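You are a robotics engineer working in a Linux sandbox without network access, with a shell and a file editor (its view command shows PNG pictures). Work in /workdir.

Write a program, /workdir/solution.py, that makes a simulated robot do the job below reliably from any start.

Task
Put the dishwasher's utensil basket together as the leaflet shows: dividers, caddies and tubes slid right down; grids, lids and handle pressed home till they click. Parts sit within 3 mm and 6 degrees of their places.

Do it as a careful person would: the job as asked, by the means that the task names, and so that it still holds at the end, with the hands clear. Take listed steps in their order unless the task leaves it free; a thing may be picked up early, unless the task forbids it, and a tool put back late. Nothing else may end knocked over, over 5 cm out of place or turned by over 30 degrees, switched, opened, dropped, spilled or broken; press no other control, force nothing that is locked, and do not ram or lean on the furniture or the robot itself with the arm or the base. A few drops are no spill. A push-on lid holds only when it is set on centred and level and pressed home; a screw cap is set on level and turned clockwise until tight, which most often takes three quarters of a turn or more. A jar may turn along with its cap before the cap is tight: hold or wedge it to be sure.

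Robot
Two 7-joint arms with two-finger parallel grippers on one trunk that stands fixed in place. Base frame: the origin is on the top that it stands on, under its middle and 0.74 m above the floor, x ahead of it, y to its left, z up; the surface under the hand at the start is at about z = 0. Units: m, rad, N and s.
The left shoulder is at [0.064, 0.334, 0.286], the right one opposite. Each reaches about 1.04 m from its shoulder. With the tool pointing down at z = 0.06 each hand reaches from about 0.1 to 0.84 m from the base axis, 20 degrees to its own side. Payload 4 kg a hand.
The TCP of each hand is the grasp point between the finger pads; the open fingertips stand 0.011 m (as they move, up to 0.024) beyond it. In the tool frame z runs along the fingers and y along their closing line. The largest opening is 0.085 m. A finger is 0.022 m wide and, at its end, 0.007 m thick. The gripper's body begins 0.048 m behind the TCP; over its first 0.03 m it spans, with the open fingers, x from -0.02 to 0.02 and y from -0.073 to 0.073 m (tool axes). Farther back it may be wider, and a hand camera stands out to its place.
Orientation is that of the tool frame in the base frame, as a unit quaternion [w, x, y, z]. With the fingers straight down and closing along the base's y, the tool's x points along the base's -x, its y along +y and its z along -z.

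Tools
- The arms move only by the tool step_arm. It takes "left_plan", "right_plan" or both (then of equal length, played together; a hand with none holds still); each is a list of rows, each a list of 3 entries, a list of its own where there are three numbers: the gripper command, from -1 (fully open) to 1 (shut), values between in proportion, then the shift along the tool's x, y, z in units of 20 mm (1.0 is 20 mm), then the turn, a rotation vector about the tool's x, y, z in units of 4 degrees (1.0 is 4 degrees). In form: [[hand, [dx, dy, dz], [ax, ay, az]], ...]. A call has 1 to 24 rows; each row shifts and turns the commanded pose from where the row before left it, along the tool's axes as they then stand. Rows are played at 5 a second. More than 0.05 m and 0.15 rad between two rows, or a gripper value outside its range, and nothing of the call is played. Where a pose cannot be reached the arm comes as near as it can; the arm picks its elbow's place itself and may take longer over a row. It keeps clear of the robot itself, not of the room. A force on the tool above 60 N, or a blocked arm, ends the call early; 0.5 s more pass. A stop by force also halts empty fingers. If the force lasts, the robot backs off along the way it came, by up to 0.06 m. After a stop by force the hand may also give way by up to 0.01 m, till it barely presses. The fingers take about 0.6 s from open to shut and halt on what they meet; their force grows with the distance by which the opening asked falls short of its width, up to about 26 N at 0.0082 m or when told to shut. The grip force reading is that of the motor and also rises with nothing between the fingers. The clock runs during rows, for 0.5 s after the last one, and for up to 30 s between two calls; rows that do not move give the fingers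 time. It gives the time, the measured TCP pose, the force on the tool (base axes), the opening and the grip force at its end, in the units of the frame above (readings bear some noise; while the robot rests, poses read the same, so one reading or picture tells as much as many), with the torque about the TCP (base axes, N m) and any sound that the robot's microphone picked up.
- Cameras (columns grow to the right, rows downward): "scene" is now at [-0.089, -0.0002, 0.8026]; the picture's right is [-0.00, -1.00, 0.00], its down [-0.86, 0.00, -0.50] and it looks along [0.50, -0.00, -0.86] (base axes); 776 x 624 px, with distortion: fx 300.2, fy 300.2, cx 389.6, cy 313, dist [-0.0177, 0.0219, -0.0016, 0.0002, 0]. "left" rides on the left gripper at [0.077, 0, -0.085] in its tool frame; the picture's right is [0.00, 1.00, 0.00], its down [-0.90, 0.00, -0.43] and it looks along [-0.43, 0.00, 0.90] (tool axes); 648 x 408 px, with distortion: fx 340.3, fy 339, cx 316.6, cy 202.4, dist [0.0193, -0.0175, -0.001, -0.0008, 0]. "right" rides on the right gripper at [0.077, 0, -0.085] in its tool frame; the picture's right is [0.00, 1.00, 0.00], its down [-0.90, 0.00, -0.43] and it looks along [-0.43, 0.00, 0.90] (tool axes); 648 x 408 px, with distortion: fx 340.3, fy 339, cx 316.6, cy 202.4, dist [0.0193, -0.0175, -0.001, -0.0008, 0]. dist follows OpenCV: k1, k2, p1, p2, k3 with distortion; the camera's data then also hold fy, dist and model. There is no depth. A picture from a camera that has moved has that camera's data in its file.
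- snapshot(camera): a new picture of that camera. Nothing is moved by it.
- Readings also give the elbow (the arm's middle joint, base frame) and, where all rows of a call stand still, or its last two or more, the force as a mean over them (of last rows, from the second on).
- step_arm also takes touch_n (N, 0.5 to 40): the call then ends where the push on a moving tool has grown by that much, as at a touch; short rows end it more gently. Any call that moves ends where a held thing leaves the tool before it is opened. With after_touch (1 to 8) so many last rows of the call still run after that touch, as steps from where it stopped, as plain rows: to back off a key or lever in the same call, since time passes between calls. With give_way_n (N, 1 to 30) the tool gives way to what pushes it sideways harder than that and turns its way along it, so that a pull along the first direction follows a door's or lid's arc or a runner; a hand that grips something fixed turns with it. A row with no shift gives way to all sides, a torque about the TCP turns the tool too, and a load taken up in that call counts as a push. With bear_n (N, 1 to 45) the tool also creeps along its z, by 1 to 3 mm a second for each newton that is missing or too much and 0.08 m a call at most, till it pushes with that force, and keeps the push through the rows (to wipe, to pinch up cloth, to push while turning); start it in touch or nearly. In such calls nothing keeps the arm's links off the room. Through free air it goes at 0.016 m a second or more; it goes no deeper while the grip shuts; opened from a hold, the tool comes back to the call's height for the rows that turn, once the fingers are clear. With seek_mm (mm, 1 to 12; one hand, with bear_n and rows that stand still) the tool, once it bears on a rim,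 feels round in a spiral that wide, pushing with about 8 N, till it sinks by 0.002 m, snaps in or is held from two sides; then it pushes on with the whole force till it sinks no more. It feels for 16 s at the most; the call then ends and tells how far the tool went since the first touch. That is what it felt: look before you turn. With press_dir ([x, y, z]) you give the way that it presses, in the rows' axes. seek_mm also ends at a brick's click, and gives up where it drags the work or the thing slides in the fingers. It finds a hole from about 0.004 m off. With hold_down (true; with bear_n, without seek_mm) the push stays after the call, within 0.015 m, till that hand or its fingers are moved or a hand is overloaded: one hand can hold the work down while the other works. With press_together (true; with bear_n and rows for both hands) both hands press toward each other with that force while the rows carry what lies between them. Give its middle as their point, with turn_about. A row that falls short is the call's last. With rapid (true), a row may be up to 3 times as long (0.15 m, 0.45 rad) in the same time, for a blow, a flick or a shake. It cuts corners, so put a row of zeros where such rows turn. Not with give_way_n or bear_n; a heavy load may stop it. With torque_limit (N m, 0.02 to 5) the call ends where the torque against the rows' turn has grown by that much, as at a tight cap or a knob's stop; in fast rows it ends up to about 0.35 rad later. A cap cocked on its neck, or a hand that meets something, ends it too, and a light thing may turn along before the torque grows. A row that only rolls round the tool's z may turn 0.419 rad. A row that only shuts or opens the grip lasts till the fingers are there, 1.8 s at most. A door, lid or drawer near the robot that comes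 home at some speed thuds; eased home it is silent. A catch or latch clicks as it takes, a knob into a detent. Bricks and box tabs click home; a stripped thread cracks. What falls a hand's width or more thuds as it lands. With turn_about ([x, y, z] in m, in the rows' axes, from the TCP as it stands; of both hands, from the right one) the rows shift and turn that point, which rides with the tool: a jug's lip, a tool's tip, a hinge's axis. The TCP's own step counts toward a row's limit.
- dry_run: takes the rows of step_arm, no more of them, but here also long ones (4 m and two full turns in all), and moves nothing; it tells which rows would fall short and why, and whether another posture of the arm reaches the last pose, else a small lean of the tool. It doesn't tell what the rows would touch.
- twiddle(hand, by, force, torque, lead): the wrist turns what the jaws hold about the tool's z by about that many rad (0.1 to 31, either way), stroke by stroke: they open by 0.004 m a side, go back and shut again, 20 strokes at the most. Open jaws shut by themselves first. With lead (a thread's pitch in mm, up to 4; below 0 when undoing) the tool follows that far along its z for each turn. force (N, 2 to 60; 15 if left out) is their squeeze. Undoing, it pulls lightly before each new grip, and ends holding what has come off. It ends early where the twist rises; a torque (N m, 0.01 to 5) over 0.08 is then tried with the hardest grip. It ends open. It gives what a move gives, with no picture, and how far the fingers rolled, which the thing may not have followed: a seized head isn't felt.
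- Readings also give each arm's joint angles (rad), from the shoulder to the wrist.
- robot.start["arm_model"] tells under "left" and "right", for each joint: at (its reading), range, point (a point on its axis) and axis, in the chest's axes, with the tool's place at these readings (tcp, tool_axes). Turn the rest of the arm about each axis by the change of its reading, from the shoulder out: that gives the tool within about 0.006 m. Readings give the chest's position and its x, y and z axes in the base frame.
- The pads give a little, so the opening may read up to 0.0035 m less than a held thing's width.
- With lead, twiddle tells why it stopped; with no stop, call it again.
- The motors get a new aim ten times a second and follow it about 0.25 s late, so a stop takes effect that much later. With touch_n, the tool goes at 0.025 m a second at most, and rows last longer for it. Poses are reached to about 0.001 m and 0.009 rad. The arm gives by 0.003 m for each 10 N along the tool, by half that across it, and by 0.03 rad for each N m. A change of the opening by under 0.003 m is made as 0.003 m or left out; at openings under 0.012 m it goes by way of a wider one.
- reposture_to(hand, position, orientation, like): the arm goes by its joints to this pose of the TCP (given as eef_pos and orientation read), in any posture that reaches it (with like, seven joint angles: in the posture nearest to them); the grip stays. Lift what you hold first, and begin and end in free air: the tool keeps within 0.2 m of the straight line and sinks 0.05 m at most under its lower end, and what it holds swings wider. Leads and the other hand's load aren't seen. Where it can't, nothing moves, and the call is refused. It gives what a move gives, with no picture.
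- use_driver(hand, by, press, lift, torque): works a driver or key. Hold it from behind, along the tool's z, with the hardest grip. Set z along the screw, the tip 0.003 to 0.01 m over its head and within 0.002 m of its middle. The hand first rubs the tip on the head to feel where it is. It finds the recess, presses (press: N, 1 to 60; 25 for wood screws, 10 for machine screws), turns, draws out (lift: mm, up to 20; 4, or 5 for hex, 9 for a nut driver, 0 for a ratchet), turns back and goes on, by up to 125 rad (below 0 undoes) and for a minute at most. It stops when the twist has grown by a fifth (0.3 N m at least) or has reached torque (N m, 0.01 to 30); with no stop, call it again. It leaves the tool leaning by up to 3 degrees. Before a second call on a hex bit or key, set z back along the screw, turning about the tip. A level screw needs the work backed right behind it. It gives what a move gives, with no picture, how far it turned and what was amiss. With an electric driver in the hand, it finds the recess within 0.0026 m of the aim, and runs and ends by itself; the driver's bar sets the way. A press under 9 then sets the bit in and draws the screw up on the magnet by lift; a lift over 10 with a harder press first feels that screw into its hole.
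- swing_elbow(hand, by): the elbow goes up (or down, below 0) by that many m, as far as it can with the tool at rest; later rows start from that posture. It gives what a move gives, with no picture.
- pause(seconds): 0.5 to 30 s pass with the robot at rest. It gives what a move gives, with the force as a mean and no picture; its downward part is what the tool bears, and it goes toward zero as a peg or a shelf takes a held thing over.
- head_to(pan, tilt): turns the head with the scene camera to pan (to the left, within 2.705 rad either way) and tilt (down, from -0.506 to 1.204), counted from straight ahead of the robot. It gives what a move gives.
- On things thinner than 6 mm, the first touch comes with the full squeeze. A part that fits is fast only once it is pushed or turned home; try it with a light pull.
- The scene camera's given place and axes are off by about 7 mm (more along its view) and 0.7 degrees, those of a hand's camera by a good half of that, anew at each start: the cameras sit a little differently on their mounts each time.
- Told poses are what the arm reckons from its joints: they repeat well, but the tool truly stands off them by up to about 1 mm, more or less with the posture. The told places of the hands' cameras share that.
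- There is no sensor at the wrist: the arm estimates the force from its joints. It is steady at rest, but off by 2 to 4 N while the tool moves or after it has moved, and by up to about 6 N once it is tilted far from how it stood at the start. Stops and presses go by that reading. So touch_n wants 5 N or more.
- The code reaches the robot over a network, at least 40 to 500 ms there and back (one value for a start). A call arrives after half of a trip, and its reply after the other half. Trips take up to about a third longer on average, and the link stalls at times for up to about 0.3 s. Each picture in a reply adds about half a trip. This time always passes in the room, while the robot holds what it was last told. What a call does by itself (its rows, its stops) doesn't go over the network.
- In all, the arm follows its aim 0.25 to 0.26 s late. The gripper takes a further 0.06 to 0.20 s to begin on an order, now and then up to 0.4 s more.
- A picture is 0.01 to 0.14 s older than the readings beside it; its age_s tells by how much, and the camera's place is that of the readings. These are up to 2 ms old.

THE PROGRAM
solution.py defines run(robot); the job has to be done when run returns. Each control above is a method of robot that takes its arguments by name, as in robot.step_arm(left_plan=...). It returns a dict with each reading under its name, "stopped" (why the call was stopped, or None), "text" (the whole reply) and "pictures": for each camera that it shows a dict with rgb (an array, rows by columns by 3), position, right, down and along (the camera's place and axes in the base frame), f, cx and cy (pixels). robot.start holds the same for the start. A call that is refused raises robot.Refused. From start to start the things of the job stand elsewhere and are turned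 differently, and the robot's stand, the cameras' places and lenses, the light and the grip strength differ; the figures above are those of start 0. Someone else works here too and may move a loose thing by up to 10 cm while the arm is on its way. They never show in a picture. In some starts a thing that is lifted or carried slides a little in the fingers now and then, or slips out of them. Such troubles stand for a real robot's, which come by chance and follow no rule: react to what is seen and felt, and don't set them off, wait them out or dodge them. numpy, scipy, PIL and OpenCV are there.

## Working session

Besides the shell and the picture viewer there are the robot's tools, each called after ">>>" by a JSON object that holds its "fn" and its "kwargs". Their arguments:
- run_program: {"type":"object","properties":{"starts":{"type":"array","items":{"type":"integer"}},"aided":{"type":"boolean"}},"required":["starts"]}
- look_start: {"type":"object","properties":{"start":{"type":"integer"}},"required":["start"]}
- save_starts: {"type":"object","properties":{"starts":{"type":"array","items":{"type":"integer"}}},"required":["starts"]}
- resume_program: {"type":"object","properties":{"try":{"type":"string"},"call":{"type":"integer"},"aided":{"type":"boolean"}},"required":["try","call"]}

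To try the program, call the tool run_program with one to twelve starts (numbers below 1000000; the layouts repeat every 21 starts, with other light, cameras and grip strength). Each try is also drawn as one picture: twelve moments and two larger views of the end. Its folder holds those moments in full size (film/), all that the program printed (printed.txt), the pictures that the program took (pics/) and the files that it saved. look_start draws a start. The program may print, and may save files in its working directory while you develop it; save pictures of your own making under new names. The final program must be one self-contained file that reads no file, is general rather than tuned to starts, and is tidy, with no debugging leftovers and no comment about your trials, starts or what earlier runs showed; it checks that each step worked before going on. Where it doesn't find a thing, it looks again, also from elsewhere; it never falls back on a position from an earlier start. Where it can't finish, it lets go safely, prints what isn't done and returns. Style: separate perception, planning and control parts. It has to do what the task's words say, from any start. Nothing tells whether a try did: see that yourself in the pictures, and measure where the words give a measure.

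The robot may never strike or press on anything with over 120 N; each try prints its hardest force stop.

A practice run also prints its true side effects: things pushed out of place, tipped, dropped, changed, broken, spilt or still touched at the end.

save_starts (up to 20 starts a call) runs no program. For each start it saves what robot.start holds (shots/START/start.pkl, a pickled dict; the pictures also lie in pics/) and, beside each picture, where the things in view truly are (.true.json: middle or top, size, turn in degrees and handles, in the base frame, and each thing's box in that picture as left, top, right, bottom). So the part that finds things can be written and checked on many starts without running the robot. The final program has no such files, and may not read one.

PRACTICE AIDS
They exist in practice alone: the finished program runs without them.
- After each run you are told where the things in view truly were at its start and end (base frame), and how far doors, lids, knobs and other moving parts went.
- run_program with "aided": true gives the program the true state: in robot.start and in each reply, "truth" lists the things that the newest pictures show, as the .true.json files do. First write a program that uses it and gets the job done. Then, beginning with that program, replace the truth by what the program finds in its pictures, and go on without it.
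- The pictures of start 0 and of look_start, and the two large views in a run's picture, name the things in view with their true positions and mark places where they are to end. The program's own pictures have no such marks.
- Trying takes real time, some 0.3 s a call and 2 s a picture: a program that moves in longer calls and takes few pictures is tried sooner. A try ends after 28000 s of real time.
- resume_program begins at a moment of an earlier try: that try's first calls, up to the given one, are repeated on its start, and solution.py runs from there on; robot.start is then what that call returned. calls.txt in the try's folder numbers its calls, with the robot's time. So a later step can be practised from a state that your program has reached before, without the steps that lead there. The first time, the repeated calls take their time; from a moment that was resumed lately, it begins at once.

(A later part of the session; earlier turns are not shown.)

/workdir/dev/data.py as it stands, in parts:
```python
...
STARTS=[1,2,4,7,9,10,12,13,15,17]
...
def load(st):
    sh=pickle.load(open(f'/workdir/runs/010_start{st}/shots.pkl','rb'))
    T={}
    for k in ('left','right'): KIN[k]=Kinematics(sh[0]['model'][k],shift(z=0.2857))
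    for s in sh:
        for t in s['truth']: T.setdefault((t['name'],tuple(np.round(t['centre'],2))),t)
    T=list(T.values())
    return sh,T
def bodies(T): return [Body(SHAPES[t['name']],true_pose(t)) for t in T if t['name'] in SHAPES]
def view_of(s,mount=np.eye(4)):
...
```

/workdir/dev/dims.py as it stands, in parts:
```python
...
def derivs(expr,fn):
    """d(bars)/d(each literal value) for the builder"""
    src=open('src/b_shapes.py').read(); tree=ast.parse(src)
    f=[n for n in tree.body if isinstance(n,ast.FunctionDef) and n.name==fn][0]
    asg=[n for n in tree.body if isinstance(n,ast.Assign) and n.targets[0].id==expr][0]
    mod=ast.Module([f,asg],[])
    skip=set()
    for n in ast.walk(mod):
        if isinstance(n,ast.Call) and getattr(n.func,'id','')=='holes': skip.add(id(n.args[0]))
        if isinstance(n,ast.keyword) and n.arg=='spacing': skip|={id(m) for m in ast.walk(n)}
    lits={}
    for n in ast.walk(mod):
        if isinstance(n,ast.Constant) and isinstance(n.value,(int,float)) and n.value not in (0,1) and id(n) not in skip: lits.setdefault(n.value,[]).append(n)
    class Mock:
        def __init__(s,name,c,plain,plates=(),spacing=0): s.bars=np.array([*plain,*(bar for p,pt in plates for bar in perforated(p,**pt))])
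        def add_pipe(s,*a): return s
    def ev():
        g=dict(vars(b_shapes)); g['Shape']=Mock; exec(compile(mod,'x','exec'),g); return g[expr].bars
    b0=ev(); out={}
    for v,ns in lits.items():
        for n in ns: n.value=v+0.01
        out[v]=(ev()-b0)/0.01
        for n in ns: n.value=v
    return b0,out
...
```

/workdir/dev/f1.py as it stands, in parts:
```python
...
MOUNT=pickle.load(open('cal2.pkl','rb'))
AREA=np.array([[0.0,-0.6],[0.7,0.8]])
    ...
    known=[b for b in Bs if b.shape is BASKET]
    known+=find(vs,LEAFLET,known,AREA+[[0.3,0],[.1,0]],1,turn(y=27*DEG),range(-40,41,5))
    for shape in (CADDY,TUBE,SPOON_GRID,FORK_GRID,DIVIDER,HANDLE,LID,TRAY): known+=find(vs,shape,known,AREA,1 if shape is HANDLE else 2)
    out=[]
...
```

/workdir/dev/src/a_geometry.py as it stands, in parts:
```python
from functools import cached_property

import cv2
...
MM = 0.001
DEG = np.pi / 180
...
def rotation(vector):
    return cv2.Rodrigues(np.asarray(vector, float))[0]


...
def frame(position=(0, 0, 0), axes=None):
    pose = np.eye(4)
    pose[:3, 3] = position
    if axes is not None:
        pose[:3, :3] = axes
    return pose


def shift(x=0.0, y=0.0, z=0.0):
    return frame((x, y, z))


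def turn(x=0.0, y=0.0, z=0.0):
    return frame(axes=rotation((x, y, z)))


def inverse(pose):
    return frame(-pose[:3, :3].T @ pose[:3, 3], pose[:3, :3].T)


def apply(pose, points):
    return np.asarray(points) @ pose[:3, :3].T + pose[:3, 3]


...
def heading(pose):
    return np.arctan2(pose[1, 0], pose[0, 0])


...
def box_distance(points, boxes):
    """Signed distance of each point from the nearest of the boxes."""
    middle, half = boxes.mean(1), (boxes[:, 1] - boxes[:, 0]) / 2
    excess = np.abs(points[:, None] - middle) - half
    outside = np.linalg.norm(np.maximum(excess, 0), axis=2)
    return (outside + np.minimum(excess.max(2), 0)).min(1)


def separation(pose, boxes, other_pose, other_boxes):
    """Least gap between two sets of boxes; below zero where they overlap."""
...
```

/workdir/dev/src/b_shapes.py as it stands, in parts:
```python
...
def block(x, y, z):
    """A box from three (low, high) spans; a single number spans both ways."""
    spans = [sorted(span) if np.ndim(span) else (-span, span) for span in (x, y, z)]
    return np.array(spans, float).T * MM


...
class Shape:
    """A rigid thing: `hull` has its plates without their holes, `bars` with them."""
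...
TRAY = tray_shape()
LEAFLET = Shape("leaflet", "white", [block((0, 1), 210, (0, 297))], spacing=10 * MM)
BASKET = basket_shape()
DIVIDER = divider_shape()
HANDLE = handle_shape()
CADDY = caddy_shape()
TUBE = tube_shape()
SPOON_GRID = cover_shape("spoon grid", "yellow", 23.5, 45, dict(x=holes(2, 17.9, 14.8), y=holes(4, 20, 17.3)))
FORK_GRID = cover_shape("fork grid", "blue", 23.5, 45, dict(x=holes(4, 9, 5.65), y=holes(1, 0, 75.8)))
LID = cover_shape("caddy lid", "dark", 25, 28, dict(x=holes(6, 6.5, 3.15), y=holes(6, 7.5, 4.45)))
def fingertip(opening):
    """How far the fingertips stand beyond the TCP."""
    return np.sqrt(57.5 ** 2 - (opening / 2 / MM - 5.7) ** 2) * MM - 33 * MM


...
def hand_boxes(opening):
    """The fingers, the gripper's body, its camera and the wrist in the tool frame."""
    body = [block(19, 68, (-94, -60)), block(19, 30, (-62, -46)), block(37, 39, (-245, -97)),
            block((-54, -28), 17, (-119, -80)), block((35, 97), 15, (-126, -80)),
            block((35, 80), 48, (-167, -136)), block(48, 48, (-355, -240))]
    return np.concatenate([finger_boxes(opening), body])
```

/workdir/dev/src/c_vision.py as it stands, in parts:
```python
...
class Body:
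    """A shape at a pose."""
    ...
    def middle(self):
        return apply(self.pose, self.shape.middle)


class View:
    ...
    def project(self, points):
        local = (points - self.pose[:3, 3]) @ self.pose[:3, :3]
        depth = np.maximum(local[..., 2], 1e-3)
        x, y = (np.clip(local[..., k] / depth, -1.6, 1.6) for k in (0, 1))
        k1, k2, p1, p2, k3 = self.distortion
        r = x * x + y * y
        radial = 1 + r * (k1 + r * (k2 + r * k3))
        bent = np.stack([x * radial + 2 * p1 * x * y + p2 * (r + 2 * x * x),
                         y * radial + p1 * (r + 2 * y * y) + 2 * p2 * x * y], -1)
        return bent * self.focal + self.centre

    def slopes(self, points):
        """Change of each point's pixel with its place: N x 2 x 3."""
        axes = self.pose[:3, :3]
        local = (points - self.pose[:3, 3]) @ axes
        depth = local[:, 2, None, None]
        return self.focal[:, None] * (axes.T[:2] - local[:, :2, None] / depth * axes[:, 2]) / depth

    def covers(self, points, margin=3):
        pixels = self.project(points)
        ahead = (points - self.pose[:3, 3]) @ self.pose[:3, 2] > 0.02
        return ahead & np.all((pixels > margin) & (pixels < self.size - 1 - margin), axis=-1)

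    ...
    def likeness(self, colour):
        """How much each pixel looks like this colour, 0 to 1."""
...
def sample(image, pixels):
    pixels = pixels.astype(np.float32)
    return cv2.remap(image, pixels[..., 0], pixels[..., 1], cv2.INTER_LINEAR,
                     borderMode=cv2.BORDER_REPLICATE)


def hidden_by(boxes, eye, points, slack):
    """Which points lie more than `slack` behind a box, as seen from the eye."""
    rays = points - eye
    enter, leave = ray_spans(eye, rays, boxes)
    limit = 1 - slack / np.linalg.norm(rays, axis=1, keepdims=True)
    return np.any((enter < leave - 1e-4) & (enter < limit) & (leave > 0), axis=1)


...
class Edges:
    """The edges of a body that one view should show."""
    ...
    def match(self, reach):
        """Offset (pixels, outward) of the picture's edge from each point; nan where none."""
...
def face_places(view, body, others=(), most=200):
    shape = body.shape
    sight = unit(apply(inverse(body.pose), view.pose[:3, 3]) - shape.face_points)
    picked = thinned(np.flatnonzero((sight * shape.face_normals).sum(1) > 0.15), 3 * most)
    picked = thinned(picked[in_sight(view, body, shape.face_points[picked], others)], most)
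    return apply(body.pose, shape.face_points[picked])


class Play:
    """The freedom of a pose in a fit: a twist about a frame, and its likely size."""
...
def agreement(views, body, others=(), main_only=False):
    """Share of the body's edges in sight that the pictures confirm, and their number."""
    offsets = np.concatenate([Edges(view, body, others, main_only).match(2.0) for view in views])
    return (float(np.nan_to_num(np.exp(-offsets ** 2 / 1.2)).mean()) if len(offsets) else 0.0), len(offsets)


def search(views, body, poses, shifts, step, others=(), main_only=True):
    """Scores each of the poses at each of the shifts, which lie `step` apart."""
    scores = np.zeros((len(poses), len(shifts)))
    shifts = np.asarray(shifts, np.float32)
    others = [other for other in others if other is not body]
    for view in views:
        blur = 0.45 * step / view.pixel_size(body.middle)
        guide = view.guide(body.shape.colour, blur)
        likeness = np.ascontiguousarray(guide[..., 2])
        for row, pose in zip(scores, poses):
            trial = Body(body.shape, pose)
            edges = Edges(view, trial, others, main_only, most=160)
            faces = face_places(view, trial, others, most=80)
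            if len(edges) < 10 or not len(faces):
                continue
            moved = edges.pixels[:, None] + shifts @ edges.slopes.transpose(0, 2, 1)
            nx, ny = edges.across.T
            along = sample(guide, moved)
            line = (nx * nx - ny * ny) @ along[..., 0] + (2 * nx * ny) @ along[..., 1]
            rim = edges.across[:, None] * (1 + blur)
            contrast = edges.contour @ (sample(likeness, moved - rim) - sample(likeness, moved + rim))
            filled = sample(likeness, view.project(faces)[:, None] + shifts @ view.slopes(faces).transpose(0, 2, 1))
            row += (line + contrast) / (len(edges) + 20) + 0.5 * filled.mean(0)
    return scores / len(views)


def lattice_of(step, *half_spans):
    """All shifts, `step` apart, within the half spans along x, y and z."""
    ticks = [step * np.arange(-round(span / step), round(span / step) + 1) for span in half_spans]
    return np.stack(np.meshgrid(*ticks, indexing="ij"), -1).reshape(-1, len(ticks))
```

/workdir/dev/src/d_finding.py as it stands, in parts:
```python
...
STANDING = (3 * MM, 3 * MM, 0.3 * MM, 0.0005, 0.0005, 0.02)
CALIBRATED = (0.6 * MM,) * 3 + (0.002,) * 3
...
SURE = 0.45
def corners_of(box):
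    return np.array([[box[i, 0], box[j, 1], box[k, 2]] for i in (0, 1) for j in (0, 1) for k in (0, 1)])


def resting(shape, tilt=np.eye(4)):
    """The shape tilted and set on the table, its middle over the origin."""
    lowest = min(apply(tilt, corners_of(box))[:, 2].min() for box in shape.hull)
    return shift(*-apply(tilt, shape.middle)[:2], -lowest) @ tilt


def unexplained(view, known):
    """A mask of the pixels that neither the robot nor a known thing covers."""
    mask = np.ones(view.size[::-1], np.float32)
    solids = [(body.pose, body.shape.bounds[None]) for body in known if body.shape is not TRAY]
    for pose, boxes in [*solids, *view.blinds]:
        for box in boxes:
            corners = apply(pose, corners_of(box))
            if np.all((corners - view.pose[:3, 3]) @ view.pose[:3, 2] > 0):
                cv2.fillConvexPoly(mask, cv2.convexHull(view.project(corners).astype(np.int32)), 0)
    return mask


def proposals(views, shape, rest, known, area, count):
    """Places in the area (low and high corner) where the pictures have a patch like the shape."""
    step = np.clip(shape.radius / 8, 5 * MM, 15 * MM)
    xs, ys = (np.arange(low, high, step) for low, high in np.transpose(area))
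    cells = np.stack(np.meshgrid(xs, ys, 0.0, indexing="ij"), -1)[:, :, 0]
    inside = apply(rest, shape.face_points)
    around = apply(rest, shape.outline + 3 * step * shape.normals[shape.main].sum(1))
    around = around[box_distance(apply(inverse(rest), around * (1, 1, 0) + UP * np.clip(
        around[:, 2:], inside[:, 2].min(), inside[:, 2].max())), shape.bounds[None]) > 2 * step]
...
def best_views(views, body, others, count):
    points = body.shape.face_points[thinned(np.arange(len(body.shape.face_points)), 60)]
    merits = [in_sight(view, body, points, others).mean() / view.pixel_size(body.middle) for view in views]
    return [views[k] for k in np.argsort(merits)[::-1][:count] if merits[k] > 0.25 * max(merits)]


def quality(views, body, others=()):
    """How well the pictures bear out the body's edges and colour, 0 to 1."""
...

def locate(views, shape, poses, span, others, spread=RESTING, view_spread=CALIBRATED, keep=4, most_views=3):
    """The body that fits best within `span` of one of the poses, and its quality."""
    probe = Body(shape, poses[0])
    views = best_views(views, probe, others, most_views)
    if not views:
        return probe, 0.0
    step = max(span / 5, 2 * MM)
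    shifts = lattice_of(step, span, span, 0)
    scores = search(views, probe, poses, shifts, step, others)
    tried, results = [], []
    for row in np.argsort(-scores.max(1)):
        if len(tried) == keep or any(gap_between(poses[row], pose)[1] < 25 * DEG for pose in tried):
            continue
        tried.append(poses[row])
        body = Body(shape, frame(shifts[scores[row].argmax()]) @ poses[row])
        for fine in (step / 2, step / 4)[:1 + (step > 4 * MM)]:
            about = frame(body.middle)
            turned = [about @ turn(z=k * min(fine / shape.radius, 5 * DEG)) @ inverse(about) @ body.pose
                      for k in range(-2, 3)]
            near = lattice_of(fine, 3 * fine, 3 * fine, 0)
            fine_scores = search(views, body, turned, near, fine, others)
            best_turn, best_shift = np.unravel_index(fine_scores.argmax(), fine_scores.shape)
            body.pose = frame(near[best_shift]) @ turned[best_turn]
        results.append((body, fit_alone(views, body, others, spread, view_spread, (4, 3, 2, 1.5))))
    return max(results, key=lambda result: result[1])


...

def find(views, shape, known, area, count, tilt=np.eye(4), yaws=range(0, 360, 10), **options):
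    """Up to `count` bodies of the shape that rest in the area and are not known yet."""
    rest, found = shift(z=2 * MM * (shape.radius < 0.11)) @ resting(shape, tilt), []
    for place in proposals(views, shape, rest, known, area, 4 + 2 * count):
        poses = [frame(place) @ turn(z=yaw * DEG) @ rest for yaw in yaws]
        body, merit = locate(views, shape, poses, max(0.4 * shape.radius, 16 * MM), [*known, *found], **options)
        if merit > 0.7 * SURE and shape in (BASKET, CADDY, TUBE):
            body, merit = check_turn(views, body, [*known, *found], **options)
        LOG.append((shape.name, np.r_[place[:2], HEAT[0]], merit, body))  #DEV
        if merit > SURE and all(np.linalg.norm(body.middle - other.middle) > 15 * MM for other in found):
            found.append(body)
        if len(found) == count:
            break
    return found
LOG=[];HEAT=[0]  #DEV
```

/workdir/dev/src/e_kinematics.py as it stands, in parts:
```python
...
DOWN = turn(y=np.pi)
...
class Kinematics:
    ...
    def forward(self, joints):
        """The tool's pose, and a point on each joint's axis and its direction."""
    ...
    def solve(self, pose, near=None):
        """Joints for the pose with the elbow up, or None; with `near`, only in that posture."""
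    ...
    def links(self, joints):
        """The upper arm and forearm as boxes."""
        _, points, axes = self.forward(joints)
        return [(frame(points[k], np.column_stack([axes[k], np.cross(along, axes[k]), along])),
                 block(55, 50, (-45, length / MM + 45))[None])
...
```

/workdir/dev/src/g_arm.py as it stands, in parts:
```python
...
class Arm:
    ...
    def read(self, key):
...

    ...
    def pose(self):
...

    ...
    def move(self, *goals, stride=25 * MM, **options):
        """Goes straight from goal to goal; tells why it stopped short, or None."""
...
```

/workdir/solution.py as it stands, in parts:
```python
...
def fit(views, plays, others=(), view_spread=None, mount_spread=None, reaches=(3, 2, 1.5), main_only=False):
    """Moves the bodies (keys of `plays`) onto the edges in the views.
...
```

View /workdir/view/a.png

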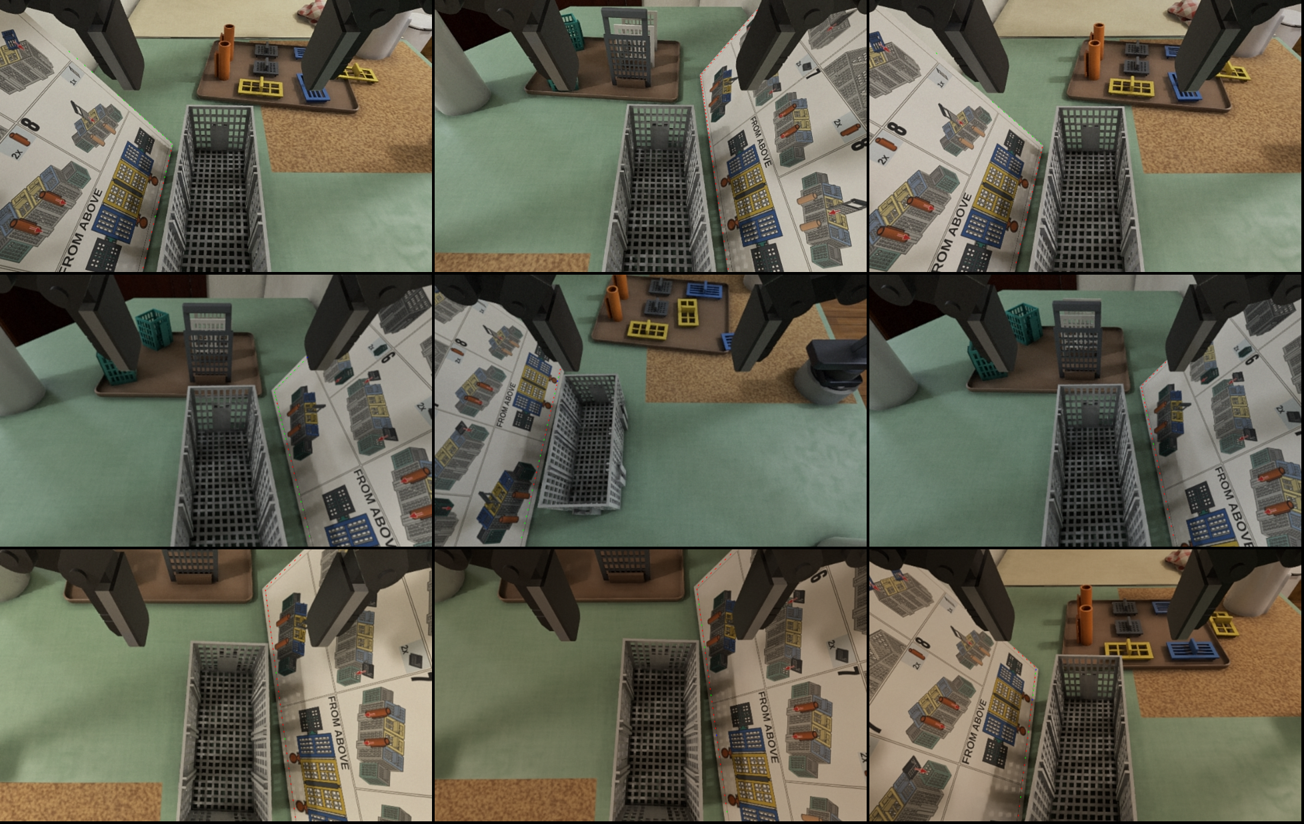

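```bash
cd /workdir/dev; python3 - <<'E'
p='src/c_vision.py'; s=open(p).read()
s=s.replace('''            moved = edges.pixels[:, None] + shifts @ edges.slopes.transpose(0, 2, 1)
''','''            moved = view.project(edges.places[:, None] + shifts)
''').replace('''sample(likeness, view.project(faces)[:, None] + shifts @ view.slopes(faces).transpose(0, 2, 1))''','''sample(likeness, view.project(faces[:, None] + shifts))''')
s=s.replace('''        local = (points - self.pose[:3, 3]) @ self.pose[:3, :3]
        depth = np.maximum(local[..., 2], 1e-3)
        x, y = (np.clip(local[..., k] / depth, -1.6, 1.6) for k in (0, 1))
        k1, k2, p1, p2, k3 = self.distortion
''','''        local = ((points - self.pose[:3, 3]) @ self.pose[:3, :3]).astype(np.float32)
        depth = np.maximum(local[..., 2], 1e-3)
        x, y = (np.clip(local[..., k] / depth, -1.6, 1.6) for k in (0, 1))
        k1, k2, p1, p2, k3 = self.distortion.tolist()
''')
s=s.replace('''                     borderMode=cv2.BORDER_REPLICATE)''','''                     borderMode=cv2.BORDER_REPLICATE)''')
open(p,'w').write(s)
p='src/b_shapes.py'; s=open(p).read()
s=s.replace('''LEAFLET = Shape("leaflet", "white", [block((0, 1), 210, (0, 297))], spacing=10 * MM)
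''','''LEAFLET = Shape("leaflet", "grey", [block((0, 1), 210, (0, 297))], spacing=10 * MM)
LEAFLET_LEAN = turn(y=30 * DEG)
''')
open(p,'w').write(s)
p='src/d_finding.py'; s=open(p).read()
s=s.replace("most_views=3","most_views=4")
s=s.replace("shift(z=2 * MM * (shape.radius < 0.11)) @ resting(shape, tilt)","shift(z=2 * MM * (shape is not BASKET)) @ resting(shape, tilt)")
s=s.replace('''        if merit > SURE and all(np.linalg.norm(body.middle - other.middle) > 15 * MM for other in found):
''','''        if merit > SURE and stands_free(body, [*known, *found]):
''')
s=s.replace('''def find(''','''def stands_free(body, others):
    """Whether the body keeps out of the other things and out from under the leaflet."""
    return all(box_distance(apply(inverse(other.pose), body.middle[None]), other.shape.hull)[0] > 0
               and np.linalg.norm(body.middle - other.middle) > 12 * MM
               and (other.shape is not LEAFLET or apply(inverse(other.pose), body.middle)[0] < 0
                    or abs(apply(inverse(other.pose), body.middle)[1]) > 0.21)
               for other in others if TRAY not in (body.shape, other.shape) or body.shape is other.shape)


def area_around(point, reach):
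    return np.array([point[:2] - reach, point[:2] + reach])


def find(''')
open(p,'w').write(s)
p='f1.py'; s=open(p).read()
s=s.replace("turn(y=27*DEG)","LEAFLET_LEAN")
s=s.replace("    for shape in (CADDY,TUBE,SPOON_GRID,FORK_GRID,DIVIDER,HANDLE,LID,TRAY): known+=find(vs,shape,known,AREA,1 if shape is HANDLE else 2)",
"""    for shape in (CADDY,TUBE,SPOON_GRID,FORK_GRID,TRAY,LID): known+=find(vs,shape,known,AREA*[[1,1],[.8,1]],2)
    tr=max((b for b in known if b.shape is TRAY),key=lambda b:b.middle[1])
    for shape in (DIVIDER,HANDLE): known+=find(vs,shape,known,area_around(tr.middle,.16),1 if shape is HANDLE else 2)""")
open(p,'w').write(s)
E
python3 f1.py "[1,2,4,7,9]" > /tmp/o1 & python3 f1.py "[10,12,13,15,17]" > /tmp/o2; wait; cat /tmp/o1 /tmp/o2
```

```text
--- 1
no leaflet 0.44 | no leaflet 0.45 | leaflet 0.90 [604, 104, 133, 4] | tube 0.75 [0, 1, -2, 0, 0, 3] 17 35.9
--- 2
basket 0.59 [-8, 0, 0, 0, 0, 179] | leaflet 0.89 [618, 85, 133, 0] | tray 0.46 [341, -230, 5, 90] 17 32.5
--- 4
leaflet 0.90 [622, 234, 135, 1] 17 34.6
--- 7
leaflet 0.81 [612, 211, 135, -5] 17 35.0
--- 9
leaflet 0.90 [603, 153, 131, 3] 17 35.5
--- 10
basket 0.59 [-1, 5, 0, 0, 0, 179] | no leaflet 0.40 | no leaflet 0.38 | leaflet 0.91 [606, 171, 131, 0] | no divider 0.37 17 37.6
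--- 12
basket 0.72 [-8, -6, 0, 0, 0, 180] | leaflet 0.88 [611, 145, 131, 0] | tube 0.67 [-2, 2, 0, 0, -1, 71] | tray 0.50 [342, -180, 4, -90] 17 32.4
--- 13
leaflet 0.89 [617, 158, 134, 2] | tube 0.74 [1, 1, -2, 0, -1, 4] | divider 0.59 [1, 0, 0, 0, 0, 0] 17 33.2
--- 15
no leaflet 0.41 | leaflet 0.70 [617, 159, 131, 1] | tube 0.70 [-4, 6, -1, 0, 0, 72] | divider 0.50 [-1, 0, 0, 0, 0, 0] 17 35.0
--- 17
basket 0.70 [-1, -6, 0, 0, 0, 0] | leaflet 0.91 [609, 134, 131, 1] 17 34.8
```

```bash
cd /workdir/dev; cat > f3.py <<'E'
from f1 import *
def keyq(vs,b,others):
    m={BASKET:lambda p:p[:,1]<-0.0451,CADDY:lambda p:p[:,0]<-0.0251,TUBE:lambda p:p[:,0]<-0.0125}[b.shape]
    O=[];F=[]
    for v in vs:
        e=Edges(v,b,others,most=3000); o=e.match(2.0); O+=list(o[m(b.shape.points[e.index])])
        P=face_places(v,b,others,2000); P=P[m(apply(inverse(b.pose),P))]
        if len(P): F+=list(sample(v.likeness(b.shape.colour),v.project(P)[None])[0])
    return np.nan_to_num(np.exp(-np.array(O)**2/1.2)).sum()/(len(O)+10),np.mean(F) if F else 0
for st in STARTS:
    sh,T=load(st); Bs=bodies(T); vs=[view_of(s,MOUNT[st,s['cam']]) for s in sh[1:19]]
    out=[]
    for b in Bs:
        if b.shape not in (BASKET,CADDY,TUBE): continue
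        others=[x for x in Bs if x is not b]; bv=best_views(vs,b,others,5); r=[]
        for yaw in {BASKET:(0,180),CADDY:(0,90,180,270),TUBE:(0,40,70,180,-70)}[b.shape]:
            t=Body(b.shape,b.pose@turn(z=yaw*DEG)); keep=[v.pose for v in bv]
            fit(bv,{t:Play(t.pose,[.002,.002,.001,.01,.01,.02])},others,[CALIBRATED]*len(bv))
            r.append((quality(bv,t,others),*keyq(bv,t,others)))
            for v,p in zip(bv,keep): v.pose=p
        r=np.array(r); out.append(b.shape.name[:1]+str(np.round((r[0]-r[1:].max(0))*100).astype(int).tolist()))
    print(st,*out)
E
python3 f3.py
```

```text
1 b[0, 0, -20] c[1, -3, -19] t[10, 30, 10] c[2, 8, -18] t[6, 19, 6]
2 b[0, 31, 77] t[9, 32, 10] c[3, 25, -5] t[6, 18, 10] c[5, 24, -1]
4 b[0, 19, -23] c[5, 21, 6] t[3, 7, 12] c[6, -17, 11] t[8, 27, 9]
7 b[0, 9, -25] c[2, 3, 7] t[2, 4, -2] c[1, -11, -1] t[5, 16, 9]
9 b[0, 57, 83] c[1, 19, -30] t[2, 2, 10] c[5, 30, 4] t[4, 16, 5]
10 b[0, 39, 70] c[3, 8, 0] t[10, 24, 17] c[3, 2, 3] t[7, 23, 4]
12 b[0, 34, 85] c[8, 11, -7] t[5, 1, 10] c[5, 19, 16] t[6, 17, 7]
13 b[1, 9, -9] c[4, 22, 3] t[3, -6, 2] c[2, 17, 3] t[5, 14, 16]
15 b[1, 15, -34] c[2, 9, 3] t[0, -4, -4] c[2, -7, 0] t[3, 8, 12]
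17 b[-4, -10, 78] c[5, 17, 13] t[2, -1, 2] c[5, 7, 4] t[5, 20, 11]
```

```bash
cd /workdir/dev; python3 - <<'E'
p='src/d_finding.py'; s=open(p).read()
a=s.index('def unexplained'); b=s.index('def proposals')
s=s[:a]+'''def silhouette(view, solids):
    """A mask of the pixels that these (pose, boxes) cover."""
    mask = np.zeros(view.size[::-1], np.uint8)
    for pose, boxes in solids:
        for box in boxes:
            corners = apply(pose, corners_of(box))
            if np.all((corners - view.pose[:3, 3]) @ view.pose[:3, 2] > 0):
                cv2.fillConvexPoly(mask, cv2.convexHull((8 * view.project(corners)).astype(np.int32)), 1, shift=3)
    return cv2.erode(mask, np.ones((2, 2), np.uint8)).astype(np.float32) if ERODE else mask.astype(np.float32)
ERODE=0


def unexplained(view, known):
    """A mask of the pixels that neither the robot nor a known thing covers."""
    solids = [(body.pose, body.shape.bounds[None]) for body in known if body.shape is not TRAY]
    return 1 - silhouette(view, [*solids, *view.blinds])


def overlap(views, body, others):
    """How well the body's silhouette matches the patch of its colour, 0 to 1."""
    both, either = 0.0, 1.0
    around = body.shape.bounds + np.array([[-12 * MM], [12 * MM]])
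    for view in views:
        weight = silhouette(view, [(body.pose, [around])]) * unexplained(view, [o for o in others if o is not body])
        mask, likeness = silhouette(view, [(body.pose, body.shape.hull)]), view.likeness(body.shape.colour)
        both += (weight * mask * likeness).sum()
        either += (weight * np.maximum(mask, likeness)).sum()
    return both / either


'''+s[b:]
open(p,'w').write(s)
E
sed -i 's/r.append((quality(bv,t,others),\*keyq(bv,t,others)))/r.append((quality(bv,t,others),overlap(bv,t,others)))/' f3.py; python3 f3.py
```

```text
1 b[0, 3] c[1, 2] t[10, 8] c[2, 0] t[6, 5]
2 b[0, -1] t[9, 7] c[3, 3] t[6, 5] c[5, 3]
4 b[0, 0] c[5, 1] t[3, 6] c[6, 1] t[8, 5]
7 b[0, 4] c[2, 3] t[2, 5] c[1, 3] t[5, 5]
9 b[0, -2] c[1, 2] t[2, 7] c[5, 2] t[4, 4]
10 b[0, -3] c[3, 2] t[10, 9] c[3, 1] t[7, 5]
12 b[0, -1] c[8, 3] t[5, 5] c[5, 1] t[6, 4]
13 b[1, 0] c[4, 2] t[3, 6] c[2, 4] t[5, 6]
15 b[1, 1] c[2, -1] t[0, 8] c[2, 2] t[3, 5]
17 b[-4, 2] c[5, 1] t[2, 5] c[5, 1] t[5, 5]
```

```bash
cd /workdir/dev; python3 - <<'E'
p='src/d_finding.py'; s=open(p).read()
s=s.replace('''    return cv2.erode(mask, np.ones((2, 2), np.uint8)).astype(np.float32) if ERODE else mask.astype(np.float32)
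ERODE=0
''','''    return mask.astype(np.float32)
''')
s=s.replace('''    return max(results, key=lambda result: result[1])
''','''    return max(results, key=lambda result: result[1] + overlap(views, result[0], others))
''')
s=s.replace("if merit > 0.7 * SURE and shape in (BASKET, CADDY, TUBE):","if merit > 0.7 * SURE and shape in (CADDY, TUBE):")
s=s.replace('''LOG=[];HEAT=[0]  #DEV
''','''

def calibrate(views, basket):
    """How a hand's camera really sits on its mount, from views of the basket; None if they disagree."""
    shifts = lattice_of(2 * MM, 18 * MM, 18 * MM, 14 * MM)
    seen = np.concatenate([shifts[search([view], basket, [basket.pose], shifts, 2 * MM)[0].argmax()]
                           for view in views])
    rows = np.vstack([np.hstack([np.eye(3)[:, :2], -view.pose[:3, :3]]) for view in views])
    weights = np.ones(len(seen))
    for _ in range(6):
        errors = np.linalg.lstsq(rows * weights[:, None], seen * weights, rcond=None)[0]
        weights = 1 / np.hypot(rows @ errors - seen, 1.5 * MM)
    trial = Body(BASKET, shift(*errors[:2]) @ basket.pose)
    for view in views:
        view.pose = view.told @ frame(errors[2:])
    rest = fit(views, {trial: Play(trial.pose, STANDING)}, view_spread=[(0.4 * MM,) * 3 + (0.001,) * 3] * len(views),
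               mount_spread=(3 * MM,) * 3 + (0.01,) * 3, reaches=(3, 3, 2, 1.5, 1.5))
    if np.mean([agreement([view], trial)[0] for view in views]) < 0.62:
        return None
    basket.pose = trial.pose
    return frame(errors[2:]) @ rest


def turn_basket_right(views, basket):
    """Puts the side with the tubes' channels where the views of the long walls show it."""
    def match(pose):
        offsets = []
        for view in views:
            edges = Edges(view, Body(BASKET, pose), most=4000)
            x, y, z = BASKET.points[edges.index].T
            near_side = y * apply(inverse(pose), view.pose[:3, 3])[1] > 0
            at_channels = (np.abs(np.abs(x) - 52 * MM) < 15 * MM) & (np.abs(y) > 41 * MM) & (z < 62 * MM)
            offsets += list(edges.match(2.0)[near_side & at_channels])
        MATCH.append((np.nan_to_num(np.exp(-np.square(offsets) / 0.8)).mean(), len(offsets)))  #DEV
        return np.nan_to_num(np.exp(-np.square(offsets) / 0.8)).sum() / (len(offsets) + 1)

    basket.pose = max(basket.pose, basket.pose @ turn(z=np.pi), key=match)
LOG=[];HEAT=[0];MATCH=[]  #DEV
''')
open(p,'w').write(s)
E
cat > src/f_planning.py <<'E'
from e_kinematics import *  #DEV


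# ======================================================================
# Planning: what the leaflet asks for
# ======================================================================

HALF_TURN = turn(z=np.pi)


@dataclass(frozen=True)
class Handling:
    """How one kind of part is held and put in; lengths in its own frame."""
    width: float            # between the pads
    depth: float            # height of the fingertips
    mouth: float            # height above its seat at which it enters
    key: tuple              # the point that has to meet the mouth
    plate: bool = False     # goes into slots; held by its faces
    railed: bool = False    # goes into a channel; only one way round
    clicks: bool = False
    watched: bool = False   # lined up with the other hand's camera too


COVER = Handling(6 * MM, 12 * MM, 8 * MM, (0, 0, 0), clicks=True)
HANDLING = {
    DIVIDER: Handling(3 * MM, 64 * MM, 96 * MM, (0, 41.5 * MM, 0), plate=True, watched=True),
    HANDLE: Handling(9.2 * MM, 126 * MM, 96 * MM, (0, 41.5 * MM, 0), plate=True, clicks=True, watched=True),
    CADDY: Handling(56 * MM, 45 * MM, 56 * MM, (-30.7 * MM, 0, 6 * MM), railed=True),
    TUBE: Handling(24 * MM, 60 * MM, 56 * MM, (-17.7 * MM, 0, 6 * MM), railed=True, watched=True),
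    SPOON_GRID: COVER, FORK_GRID: COVER, LID: COVER,
}


@dataclass(eq=False)
class Seat:
    """A part's place in the basket or, if `on` is given, on the part in that seat."""
    shape: Shape
    pose: np.ndarray
    on: "Seat" = None
    part: Body = None


def leaflet_steps():
    def pair(shape, x, y, z, mirrored=False, yaw=0.0):
        return [Seat(shape, shift(side * x * MM, y * MM, z * MM) @ turn(z=yaw + np.pi * (mirrored and side < 0)))
                for side in (1, -1)]

    caddies = pair(CADDY, 134.7, 0, 0, mirrored=True)
    return [pair(DIVIDER, 52, 0, 4), pair(SPOON_GRID, 26, 0, 92), pair(FORK_GRID, 78, 0, 92), caddies,
            [Seat(LID, shift(z=62 * MM), caddy) for caddy in caddies],
            pair(TUBE, 52, -65.3, 0, yaw=np.pi / 2), [Seat(HANDLE, shift(z=4 * MM))]]


class World:
    """What is known to stand on the table."""

    def __init__(self):
        self.steps = leaflet_steps()
        self.seats = [seat for step in self.steps for seat in step]
        self.basket, self.things = None, []

    @property
    def assembly(self):
        return [self.basket, *(seat.part for seat in self.seats if seat.part)]

    def loose(self, shape):
        return [body for body in self.things if body.shape is shape and body not in self.assembly]

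    def host(self, seat):
        return seat.on.part if seat.on else self.basket

    def shift_assembly(self, motion):
        for body in self.assembly:
            body.pose = motion @ body.pose


# ======================================================================
# Planning: keeping clear
# ======================================================================

HEIGHTS = (0.135, 0.19, 0.25, 0.31)
LEANS = np.radians([0, 12, -12, 22, -22, 31, -31, 39, -39])


class Solid:
    """Boxes at a pose, and the room to leave around them."""

    def __init__(self, pose, boxes, margin=0.0):
        self.pose, self.boxes, self.margin = pose, np.reshape(boxes, (-1, 2, 3)), margin
        middles = apply(pose, self.boxes.mean(1))
        halves = (self.boxes[:, 1] - self.boxes[:, 0]) / 2 @ np.abs(pose[:3, :3]).T
        self.low, self.high = (middles - halves).min(0), (middles + halves).max(0)

    def meets(self, other, extra=0.0):
        margin = self.margin + other.margin + extra
        return (max((self.low - other.high).max(), (other.low - self.high).max()) < margin
                and separation(self.pose, self.boxes, other.pose, other.boxes) < margin)


def clear(solids, obstacles, extra=0.0):
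    return not any(solid.meets(obstacle, extra) for solid in solids for obstacle in obstacles)


TABLE = Solid(np.eye(4), block(2000, 2000, (-50, 0)), 1 * MM)
MAST = Solid(np.eye(4), block((-130, 70), 45, (0, 850)), 8 * MM)
UNSURVEYED = [Solid(np.eye(4), block(2000, 2000, (0, 170))), Solid(np.eye(4), block((630, 2000), 2000, (0, 270)))]


def arm_solids(arm, joints, opening=None):
    """The arm's links, its hand and what that holds; a hand about to open holds nothing."""
    tool = arm.kinematics.forward(joints)[0]
    solids = [Solid(*link) for link in arm.kinematics.links(joints)]
    solids.append(Solid(tool, hand_boxes(arm.opening if opening is None else opening)))
    if arm.load and opening is None:
        solids.append(Solid(tool @ arm.held, arm.load.shape.bounds))
    return solids


def base_solid(arm):
    return Solid(frame(arm.kinematics.shoulder * (1, 1, 0)), block(46, 46, (0, 335)), 10 * MM)


def look_pose(arm, target, azimuth, elevation, distance):
    """The tool's pose that has its camera look at the target from this direction, past the fingers."""
    eye = target + distance * rotation((0, 0, azimuth)) @ rotation((0, -elevation, 0))[:, 0]
    return frame(eye) @ turn(z=azimuth + np.pi) @ turn(y=elevation - 70 * DEG) @ DOWN @ frame(-arm.camera[:3, 3])


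def grip_pose(shape, lean=0.0):
    """The tool's pose in the frame of the part that it holds, leaning about the closing line."""
    handling = HANDLING[shape]
    depth = handling.depth + (11 * MM * abs(np.sin(lean)) if handling is COVER else 0)
    return (shift(z=depth) @ turn(z=-np.pi / 2 * handling.plate) @ turn(y=lean) @ DOWN
            @ shift(z=-fingertip(handling.width)))


def open_width(shape):
    return HANDLING[shape].width + 20 * MM


@dataclass
class Transfer:
    """One way to take a part to a seat or, without a seat, to a spot on the table."""
    arm: object
    part: Body
    grip: np.ndarray
    goal: np.ndarray        # in the frame of the seat's host, or in the base frame
    cost: float
    seat: Seat = None
    flip: np.ndarray = None


class Planner:
    def __init__(self, world, arms):
        self.world, self.arms = world, arms
        self.unknown = UNSURVEYED

    def other(self, arm):
        return next(other for other in self.arms if other is not arm)

    def park_pose(self, arm):
        side = np.sign(arm.kinematics.shoulder[1])
        return shift(0.27, 0.6 * side, 0.31) @ turn(z=-side * 130 * DEG) @ DOWN

    def thing_solids(self, without=()):
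        held = [arm.load for arm in self.arms]
        solids = [Solid(body.pose, body.shape.hull, 2.5 * MM) for body in self.world.things
                  if body not in without and body not in held]
        for leaflet in self.world.loose(LEAFLET):
            behind = frame(leaflet.pose[:3, 3]) @ turn(z=heading(leaflet.pose))
            solids += [Solid(leaflet.pose, block((0, 60), 210, (0, 297)), 6 * MM),
                       Solid(behind, block((190, 900), 2000, (0, 2000)))]
        return solids

    def obstacles(self, arm, without=(), parked=False):
        """All that the arm has to keep clear of; the other arm where it is, or parked."""
        other = self.other(arm)
        joints = other.kinematics.solve(self.park_pose(other)) if parked else other.joints
        robot = arm_solids(other, joints)
        for solid in robot:
            solid.margin = 25 * MM
        return [TABLE, MAST, base_solid(other), *robot, *self.unknown, *self.thing_solids(without)]

    def stands_clear(self, arm, joints, obstacles, opening=None, extra=0.0):
        solids = arm_solids(arm, joints, opening)
        return clear(solids, obstacles, extra) and clear(solids[2:], [base_solid(arm)], extra)

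    def raised(self, arm, pose, height, near=None):
        """The pose moved up till the hand and its load are at that height, or as far as it reaches."""
        solids = [Solid(pose, hand_boxes(arm.opening))]
        solids += [Solid(pose @ arm.held, arm.load.shape.bounds)] if arm.load else []
        for rise in np.arange(height - min(solid.low[2] for solid in solids), 1 * MM, -10 * MM):
            if arm.kinematics.solve(shift(z=rise) @ pose, near) is not None:
                return shift(z=rise) @ pose
        return pose

    def swing(self, arm, goal):
        """Joints for the goal, if the arm can swing there from where it is."""
        joints, start = arm.kinematics.solve(goal), arm.joints
        if joints is None:
            return None
        obstacles = self.obstacles(arm)
        shares = np.linspace(0, 1, 3 + int(np.abs(joints - start).max() / 0.04))[1:]
        if all(self.stands_clear(arm, start + share * (joints - start), obstacles,
                                 extra=min(10 * MM, 50 * MM * min(share, 1 - share))) for share in shares):
            return joints
        return None

    def effort(self, arm, pose, opening, obstacles):
        """How awkward it is for the arm to come down to the pose; infinite if it can't."""
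        joints = arm.kinematics.solve(pose)
        if joints is None:
            return np.inf
        worst = 0.0
        for rise in (0, 0.03, 0.07, 0.13):
            above = arm.kinematics.solve(shift(z=rise) @ pose, joints)
            if above is None or not self.stands_clear(arm, above, obstacles, opening):
                return np.inf
            tightness = 10 * max(0.0, 0.15 - arm.kinematics.room(above)) + 4 * max(0.0, 0.9 - abs(above[3]))
            worst = max(worst, tightness + 3 * abs(above[2]))
        return worst

    def picks(self, part, any_way=False):
        """The ways to take hold of the part: arm, half turn or none, lean and cost."""
        flips = [np.eye(4)] if HANDLING[part.shape].railed and not any_way else [np.eye(4), HALF_TURN]
        for arm in self.arms:
            obstacles = self.obstacles(arm, [part], parked=True)
            across = 1.5 * (part.middle[1] * arm.kinematics.shoulder[1] < -0.03)
            for flip in flips:
                for lean in LEANS:
                    pose = part.pose @ flip @ grip_pose(part.shape, lean)
                    cost = self.effort(arm, pose, open_width(part.shape), obstacles)
                    if cost < np.inf:
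                        yield arm, flip, lean, cost + across + abs(lean) / (12 * DEG)

    def transfers(self, part, seats):
        """The ways to take the part straight to one of the seats, the best first."""
        handling, ways = HANDLING[part.shape], []
        obstacles = {arm: self.obstacles(arm, [part], parked=True) for arm in self.arms}
        for arm, flip, lean, cost in self.picks(part):
            grip = grip_pose(part.shape, lean)
            for seat in seats:
                for turned in [False] if handling.railed else [False, True]:
                    goal = seat.pose @ turn(z=np.pi * turned)
                    pose = self.world.host(seat).pose @ goal @ grip
                    effort = self.effort(arm, pose, handling.width + 10 * MM, obstacles[arm])
                    inward_camera = 2.0 * (part.shape is LID and not turned)
                    if effort < np.inf:
                        ways.append(Transfer(arm, part, grip, goal, cost + effort + inward_camera, seat, flip))
        return sorted(ways, key=lambda way: way.cost)

    def free_spots(self, shape, without):
        """Places on the bare table before the robot with room for the part and a hand around it."""
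        others = self.thing_solids(without) + [Solid(self.world.basket.pose, block(165, (-80, 50), (0, 100)))]
        spots = lattice_of(0.03, 0.15, 0.3, 0) + (0.3, 0, 0)
        room = block(*[shape.radius / MM + 12] * 2, (0, 60))
        for spot in spots[np.argsort(np.linalg.norm(spots - (0.3, 0.03, 0), axis=1))]:
            if clear([Solid(frame(spot), room)], [*others, MAST, *map(base_solid, self.arms)]):
                yield spot

    def stopover(self, part, seats):
        """A way to set the part down where it can be taken to a seat from, or None."""
        picks = sorted(self.picks(part, any_way=True), key=lambda pick: pick[3])
        for spot in islice(self.free_spots(part.shape, [part]), 6):
            ways = []
            for yaw in range(0, 360, 45):
                goal = frame(spot) @ turn(z=yaw * DEG)
                start, part.pose = part.pose, goal
                onward = self.transfers(part, seats)
                part.pose = start
                for arm, flip, lean, cost in picks[:8] if onward else []:
                    grip = flip @ grip_pose(part.shape, lean)
                    effort = self.effort(arm, goal @ grip, open_width(part.shape), self.obstacles(arm, [part], True))
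                    ways.append(Transfer(arm, part, grip, goal, cost + effort + onward[0].cost, flip=np.eye(4)))
            if any(way.cost < np.inf for way in ways):
                return min(ways, key=lambda way: way.cost)
        return None

    def reachable(self, arm, pose, parked=False):
        joints = arm.kinematics.solve(pose)
        return joints is not None and self.stands_clear(arm, joints, self.obstacles(arm, parked=parked), extra=8 * MM)

    def watch_pose(self, arm, points):
        """A pose from which this arm's camera sees the points along the basket, or None."""
        along = heading(self.world.basket.pose)
        along += np.pi * (np.sin(along) * arm.kinematics.shoulder[1] < 0)
        worker = self.other(arm)
        blockers = [*self.thing_solids(), Solid(worker.pose, hand_boxes(worker.opening))]
        best, most = None, 0.2
        for turned, elevation, distance in product((0, 15, -15, 35, -35), (32, 42), (0.3, 0.37)):
            pose = look_pose(arm, points.mean(0), along + turned * DEG, elevation * DEG, distance)
            eye = (pose @ arm.camera)[:3, 3]
            hidden = np.any([hidden_by(solid.boxes, apply(inverse(solid.pose), eye),
                                       apply(inverse(solid.pose), points), 1 * MM) for solid in blockers], axis=0)
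            merit = 1 - hidden.mean() - abs(turned) / 150 - (elevation - 32) / 200 - (distance - 0.3)
            if merit > most and self.reachable(arm, pose):
                best, most = pose, merit
        return best

    def basket_spot(self):
        """The nearest pose of the basket with room for the parts that hang on it; None if it has that."""
        basket, assembly = self.world.basket, self.world.assembly
        others = self.thing_solids(assembly)
        seats = [seat for seat in self.world.seats if HANDLING[seat.shape].railed and not seat.part]

        def roomy(pose, extra):
            parts = [Solid(pose @ seat.pose, seat.shape.bounds) for seat in seats]
            hands = [Solid(pose @ seat.pose @ grip_pose(seat.shape), hand_boxes(open_width(seat.shape)))
                     for seat in seats]
            return clear([*parts, *hands, Solid(pose, BASKET.bounds)], others, extra)

        if roomy(basket.pose, 1.5 * MM):
            return None
        moves = [(*offset[:2], yaw * DEG) for offset in lattice_of(5 * MM, 0.09, 0.09, 0) for yaw in (0, 8, -8, 16, -16)]
        moves.sort(key=lambda move: np.hypot(*move[:2]) + 0.12 * abs(move[2]))
        for extra in (7 * MM, 2 * MM):
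            for x, y, yaw in moves:
                pose = shift(x, y) @ basket.pose @ turn(z=yaw)
                if roomy(pose, extra):
                    return pose
        return None

    def basket_slide(self, goal):
        """The best arm, and its pose in the basket's frame, to slide the basket to the goal; or None."""
        wall = shift(z=78 * MM) @ DOWN @ shift(z=-fingertip(3 * MM))
        grips = [shift(x * MM, y * MM) @ flip @ wall
                 for x, y, flip in product((26, -26), (43.5, -43.5), (np.eye(4), HALF_TURN))]
        grips += [seat.pose @ flip @ grip_pose(seat.shape) for seat in self.world.seats
                  if seat.part and seat.shape is SPOON_GRID for flip in (np.eye(4), HALF_TURN)]
        ways = []
        for arm, grip in product(self.arms, grips):
            cost = self.effort(arm, self.world.basket.pose @ grip, 24 * MM, self.obstacles(arm, parked=True))
            cost += self.effort(arm, goal @ grip, 24 * MM, self.obstacles(arm, self.world.assembly, True))
            ways += [(cost, arm, grip)] * (cost < np.inf)
        return min(ways, key=lambda way: way[0])[1:] if ways else None
E
python3 - <<'E'
p='/workdir/dev/src/a_geometry.py'; s=open(p).read()
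s=s.replace("from functools import cached_property\n","from dataclasses import dataclass\nfrom functools import cached_property\nfrom itertools import islice, product\n")
open(p,'w').write(s)
E
grep -n "TUBE,P" exp/x1.py
```

```text
115:    do(R,TUBE,P(.456,-.24,.004,180,3.5),G(62,24,'y'),24,S(52,-65,0,-90),56,False,L)
```

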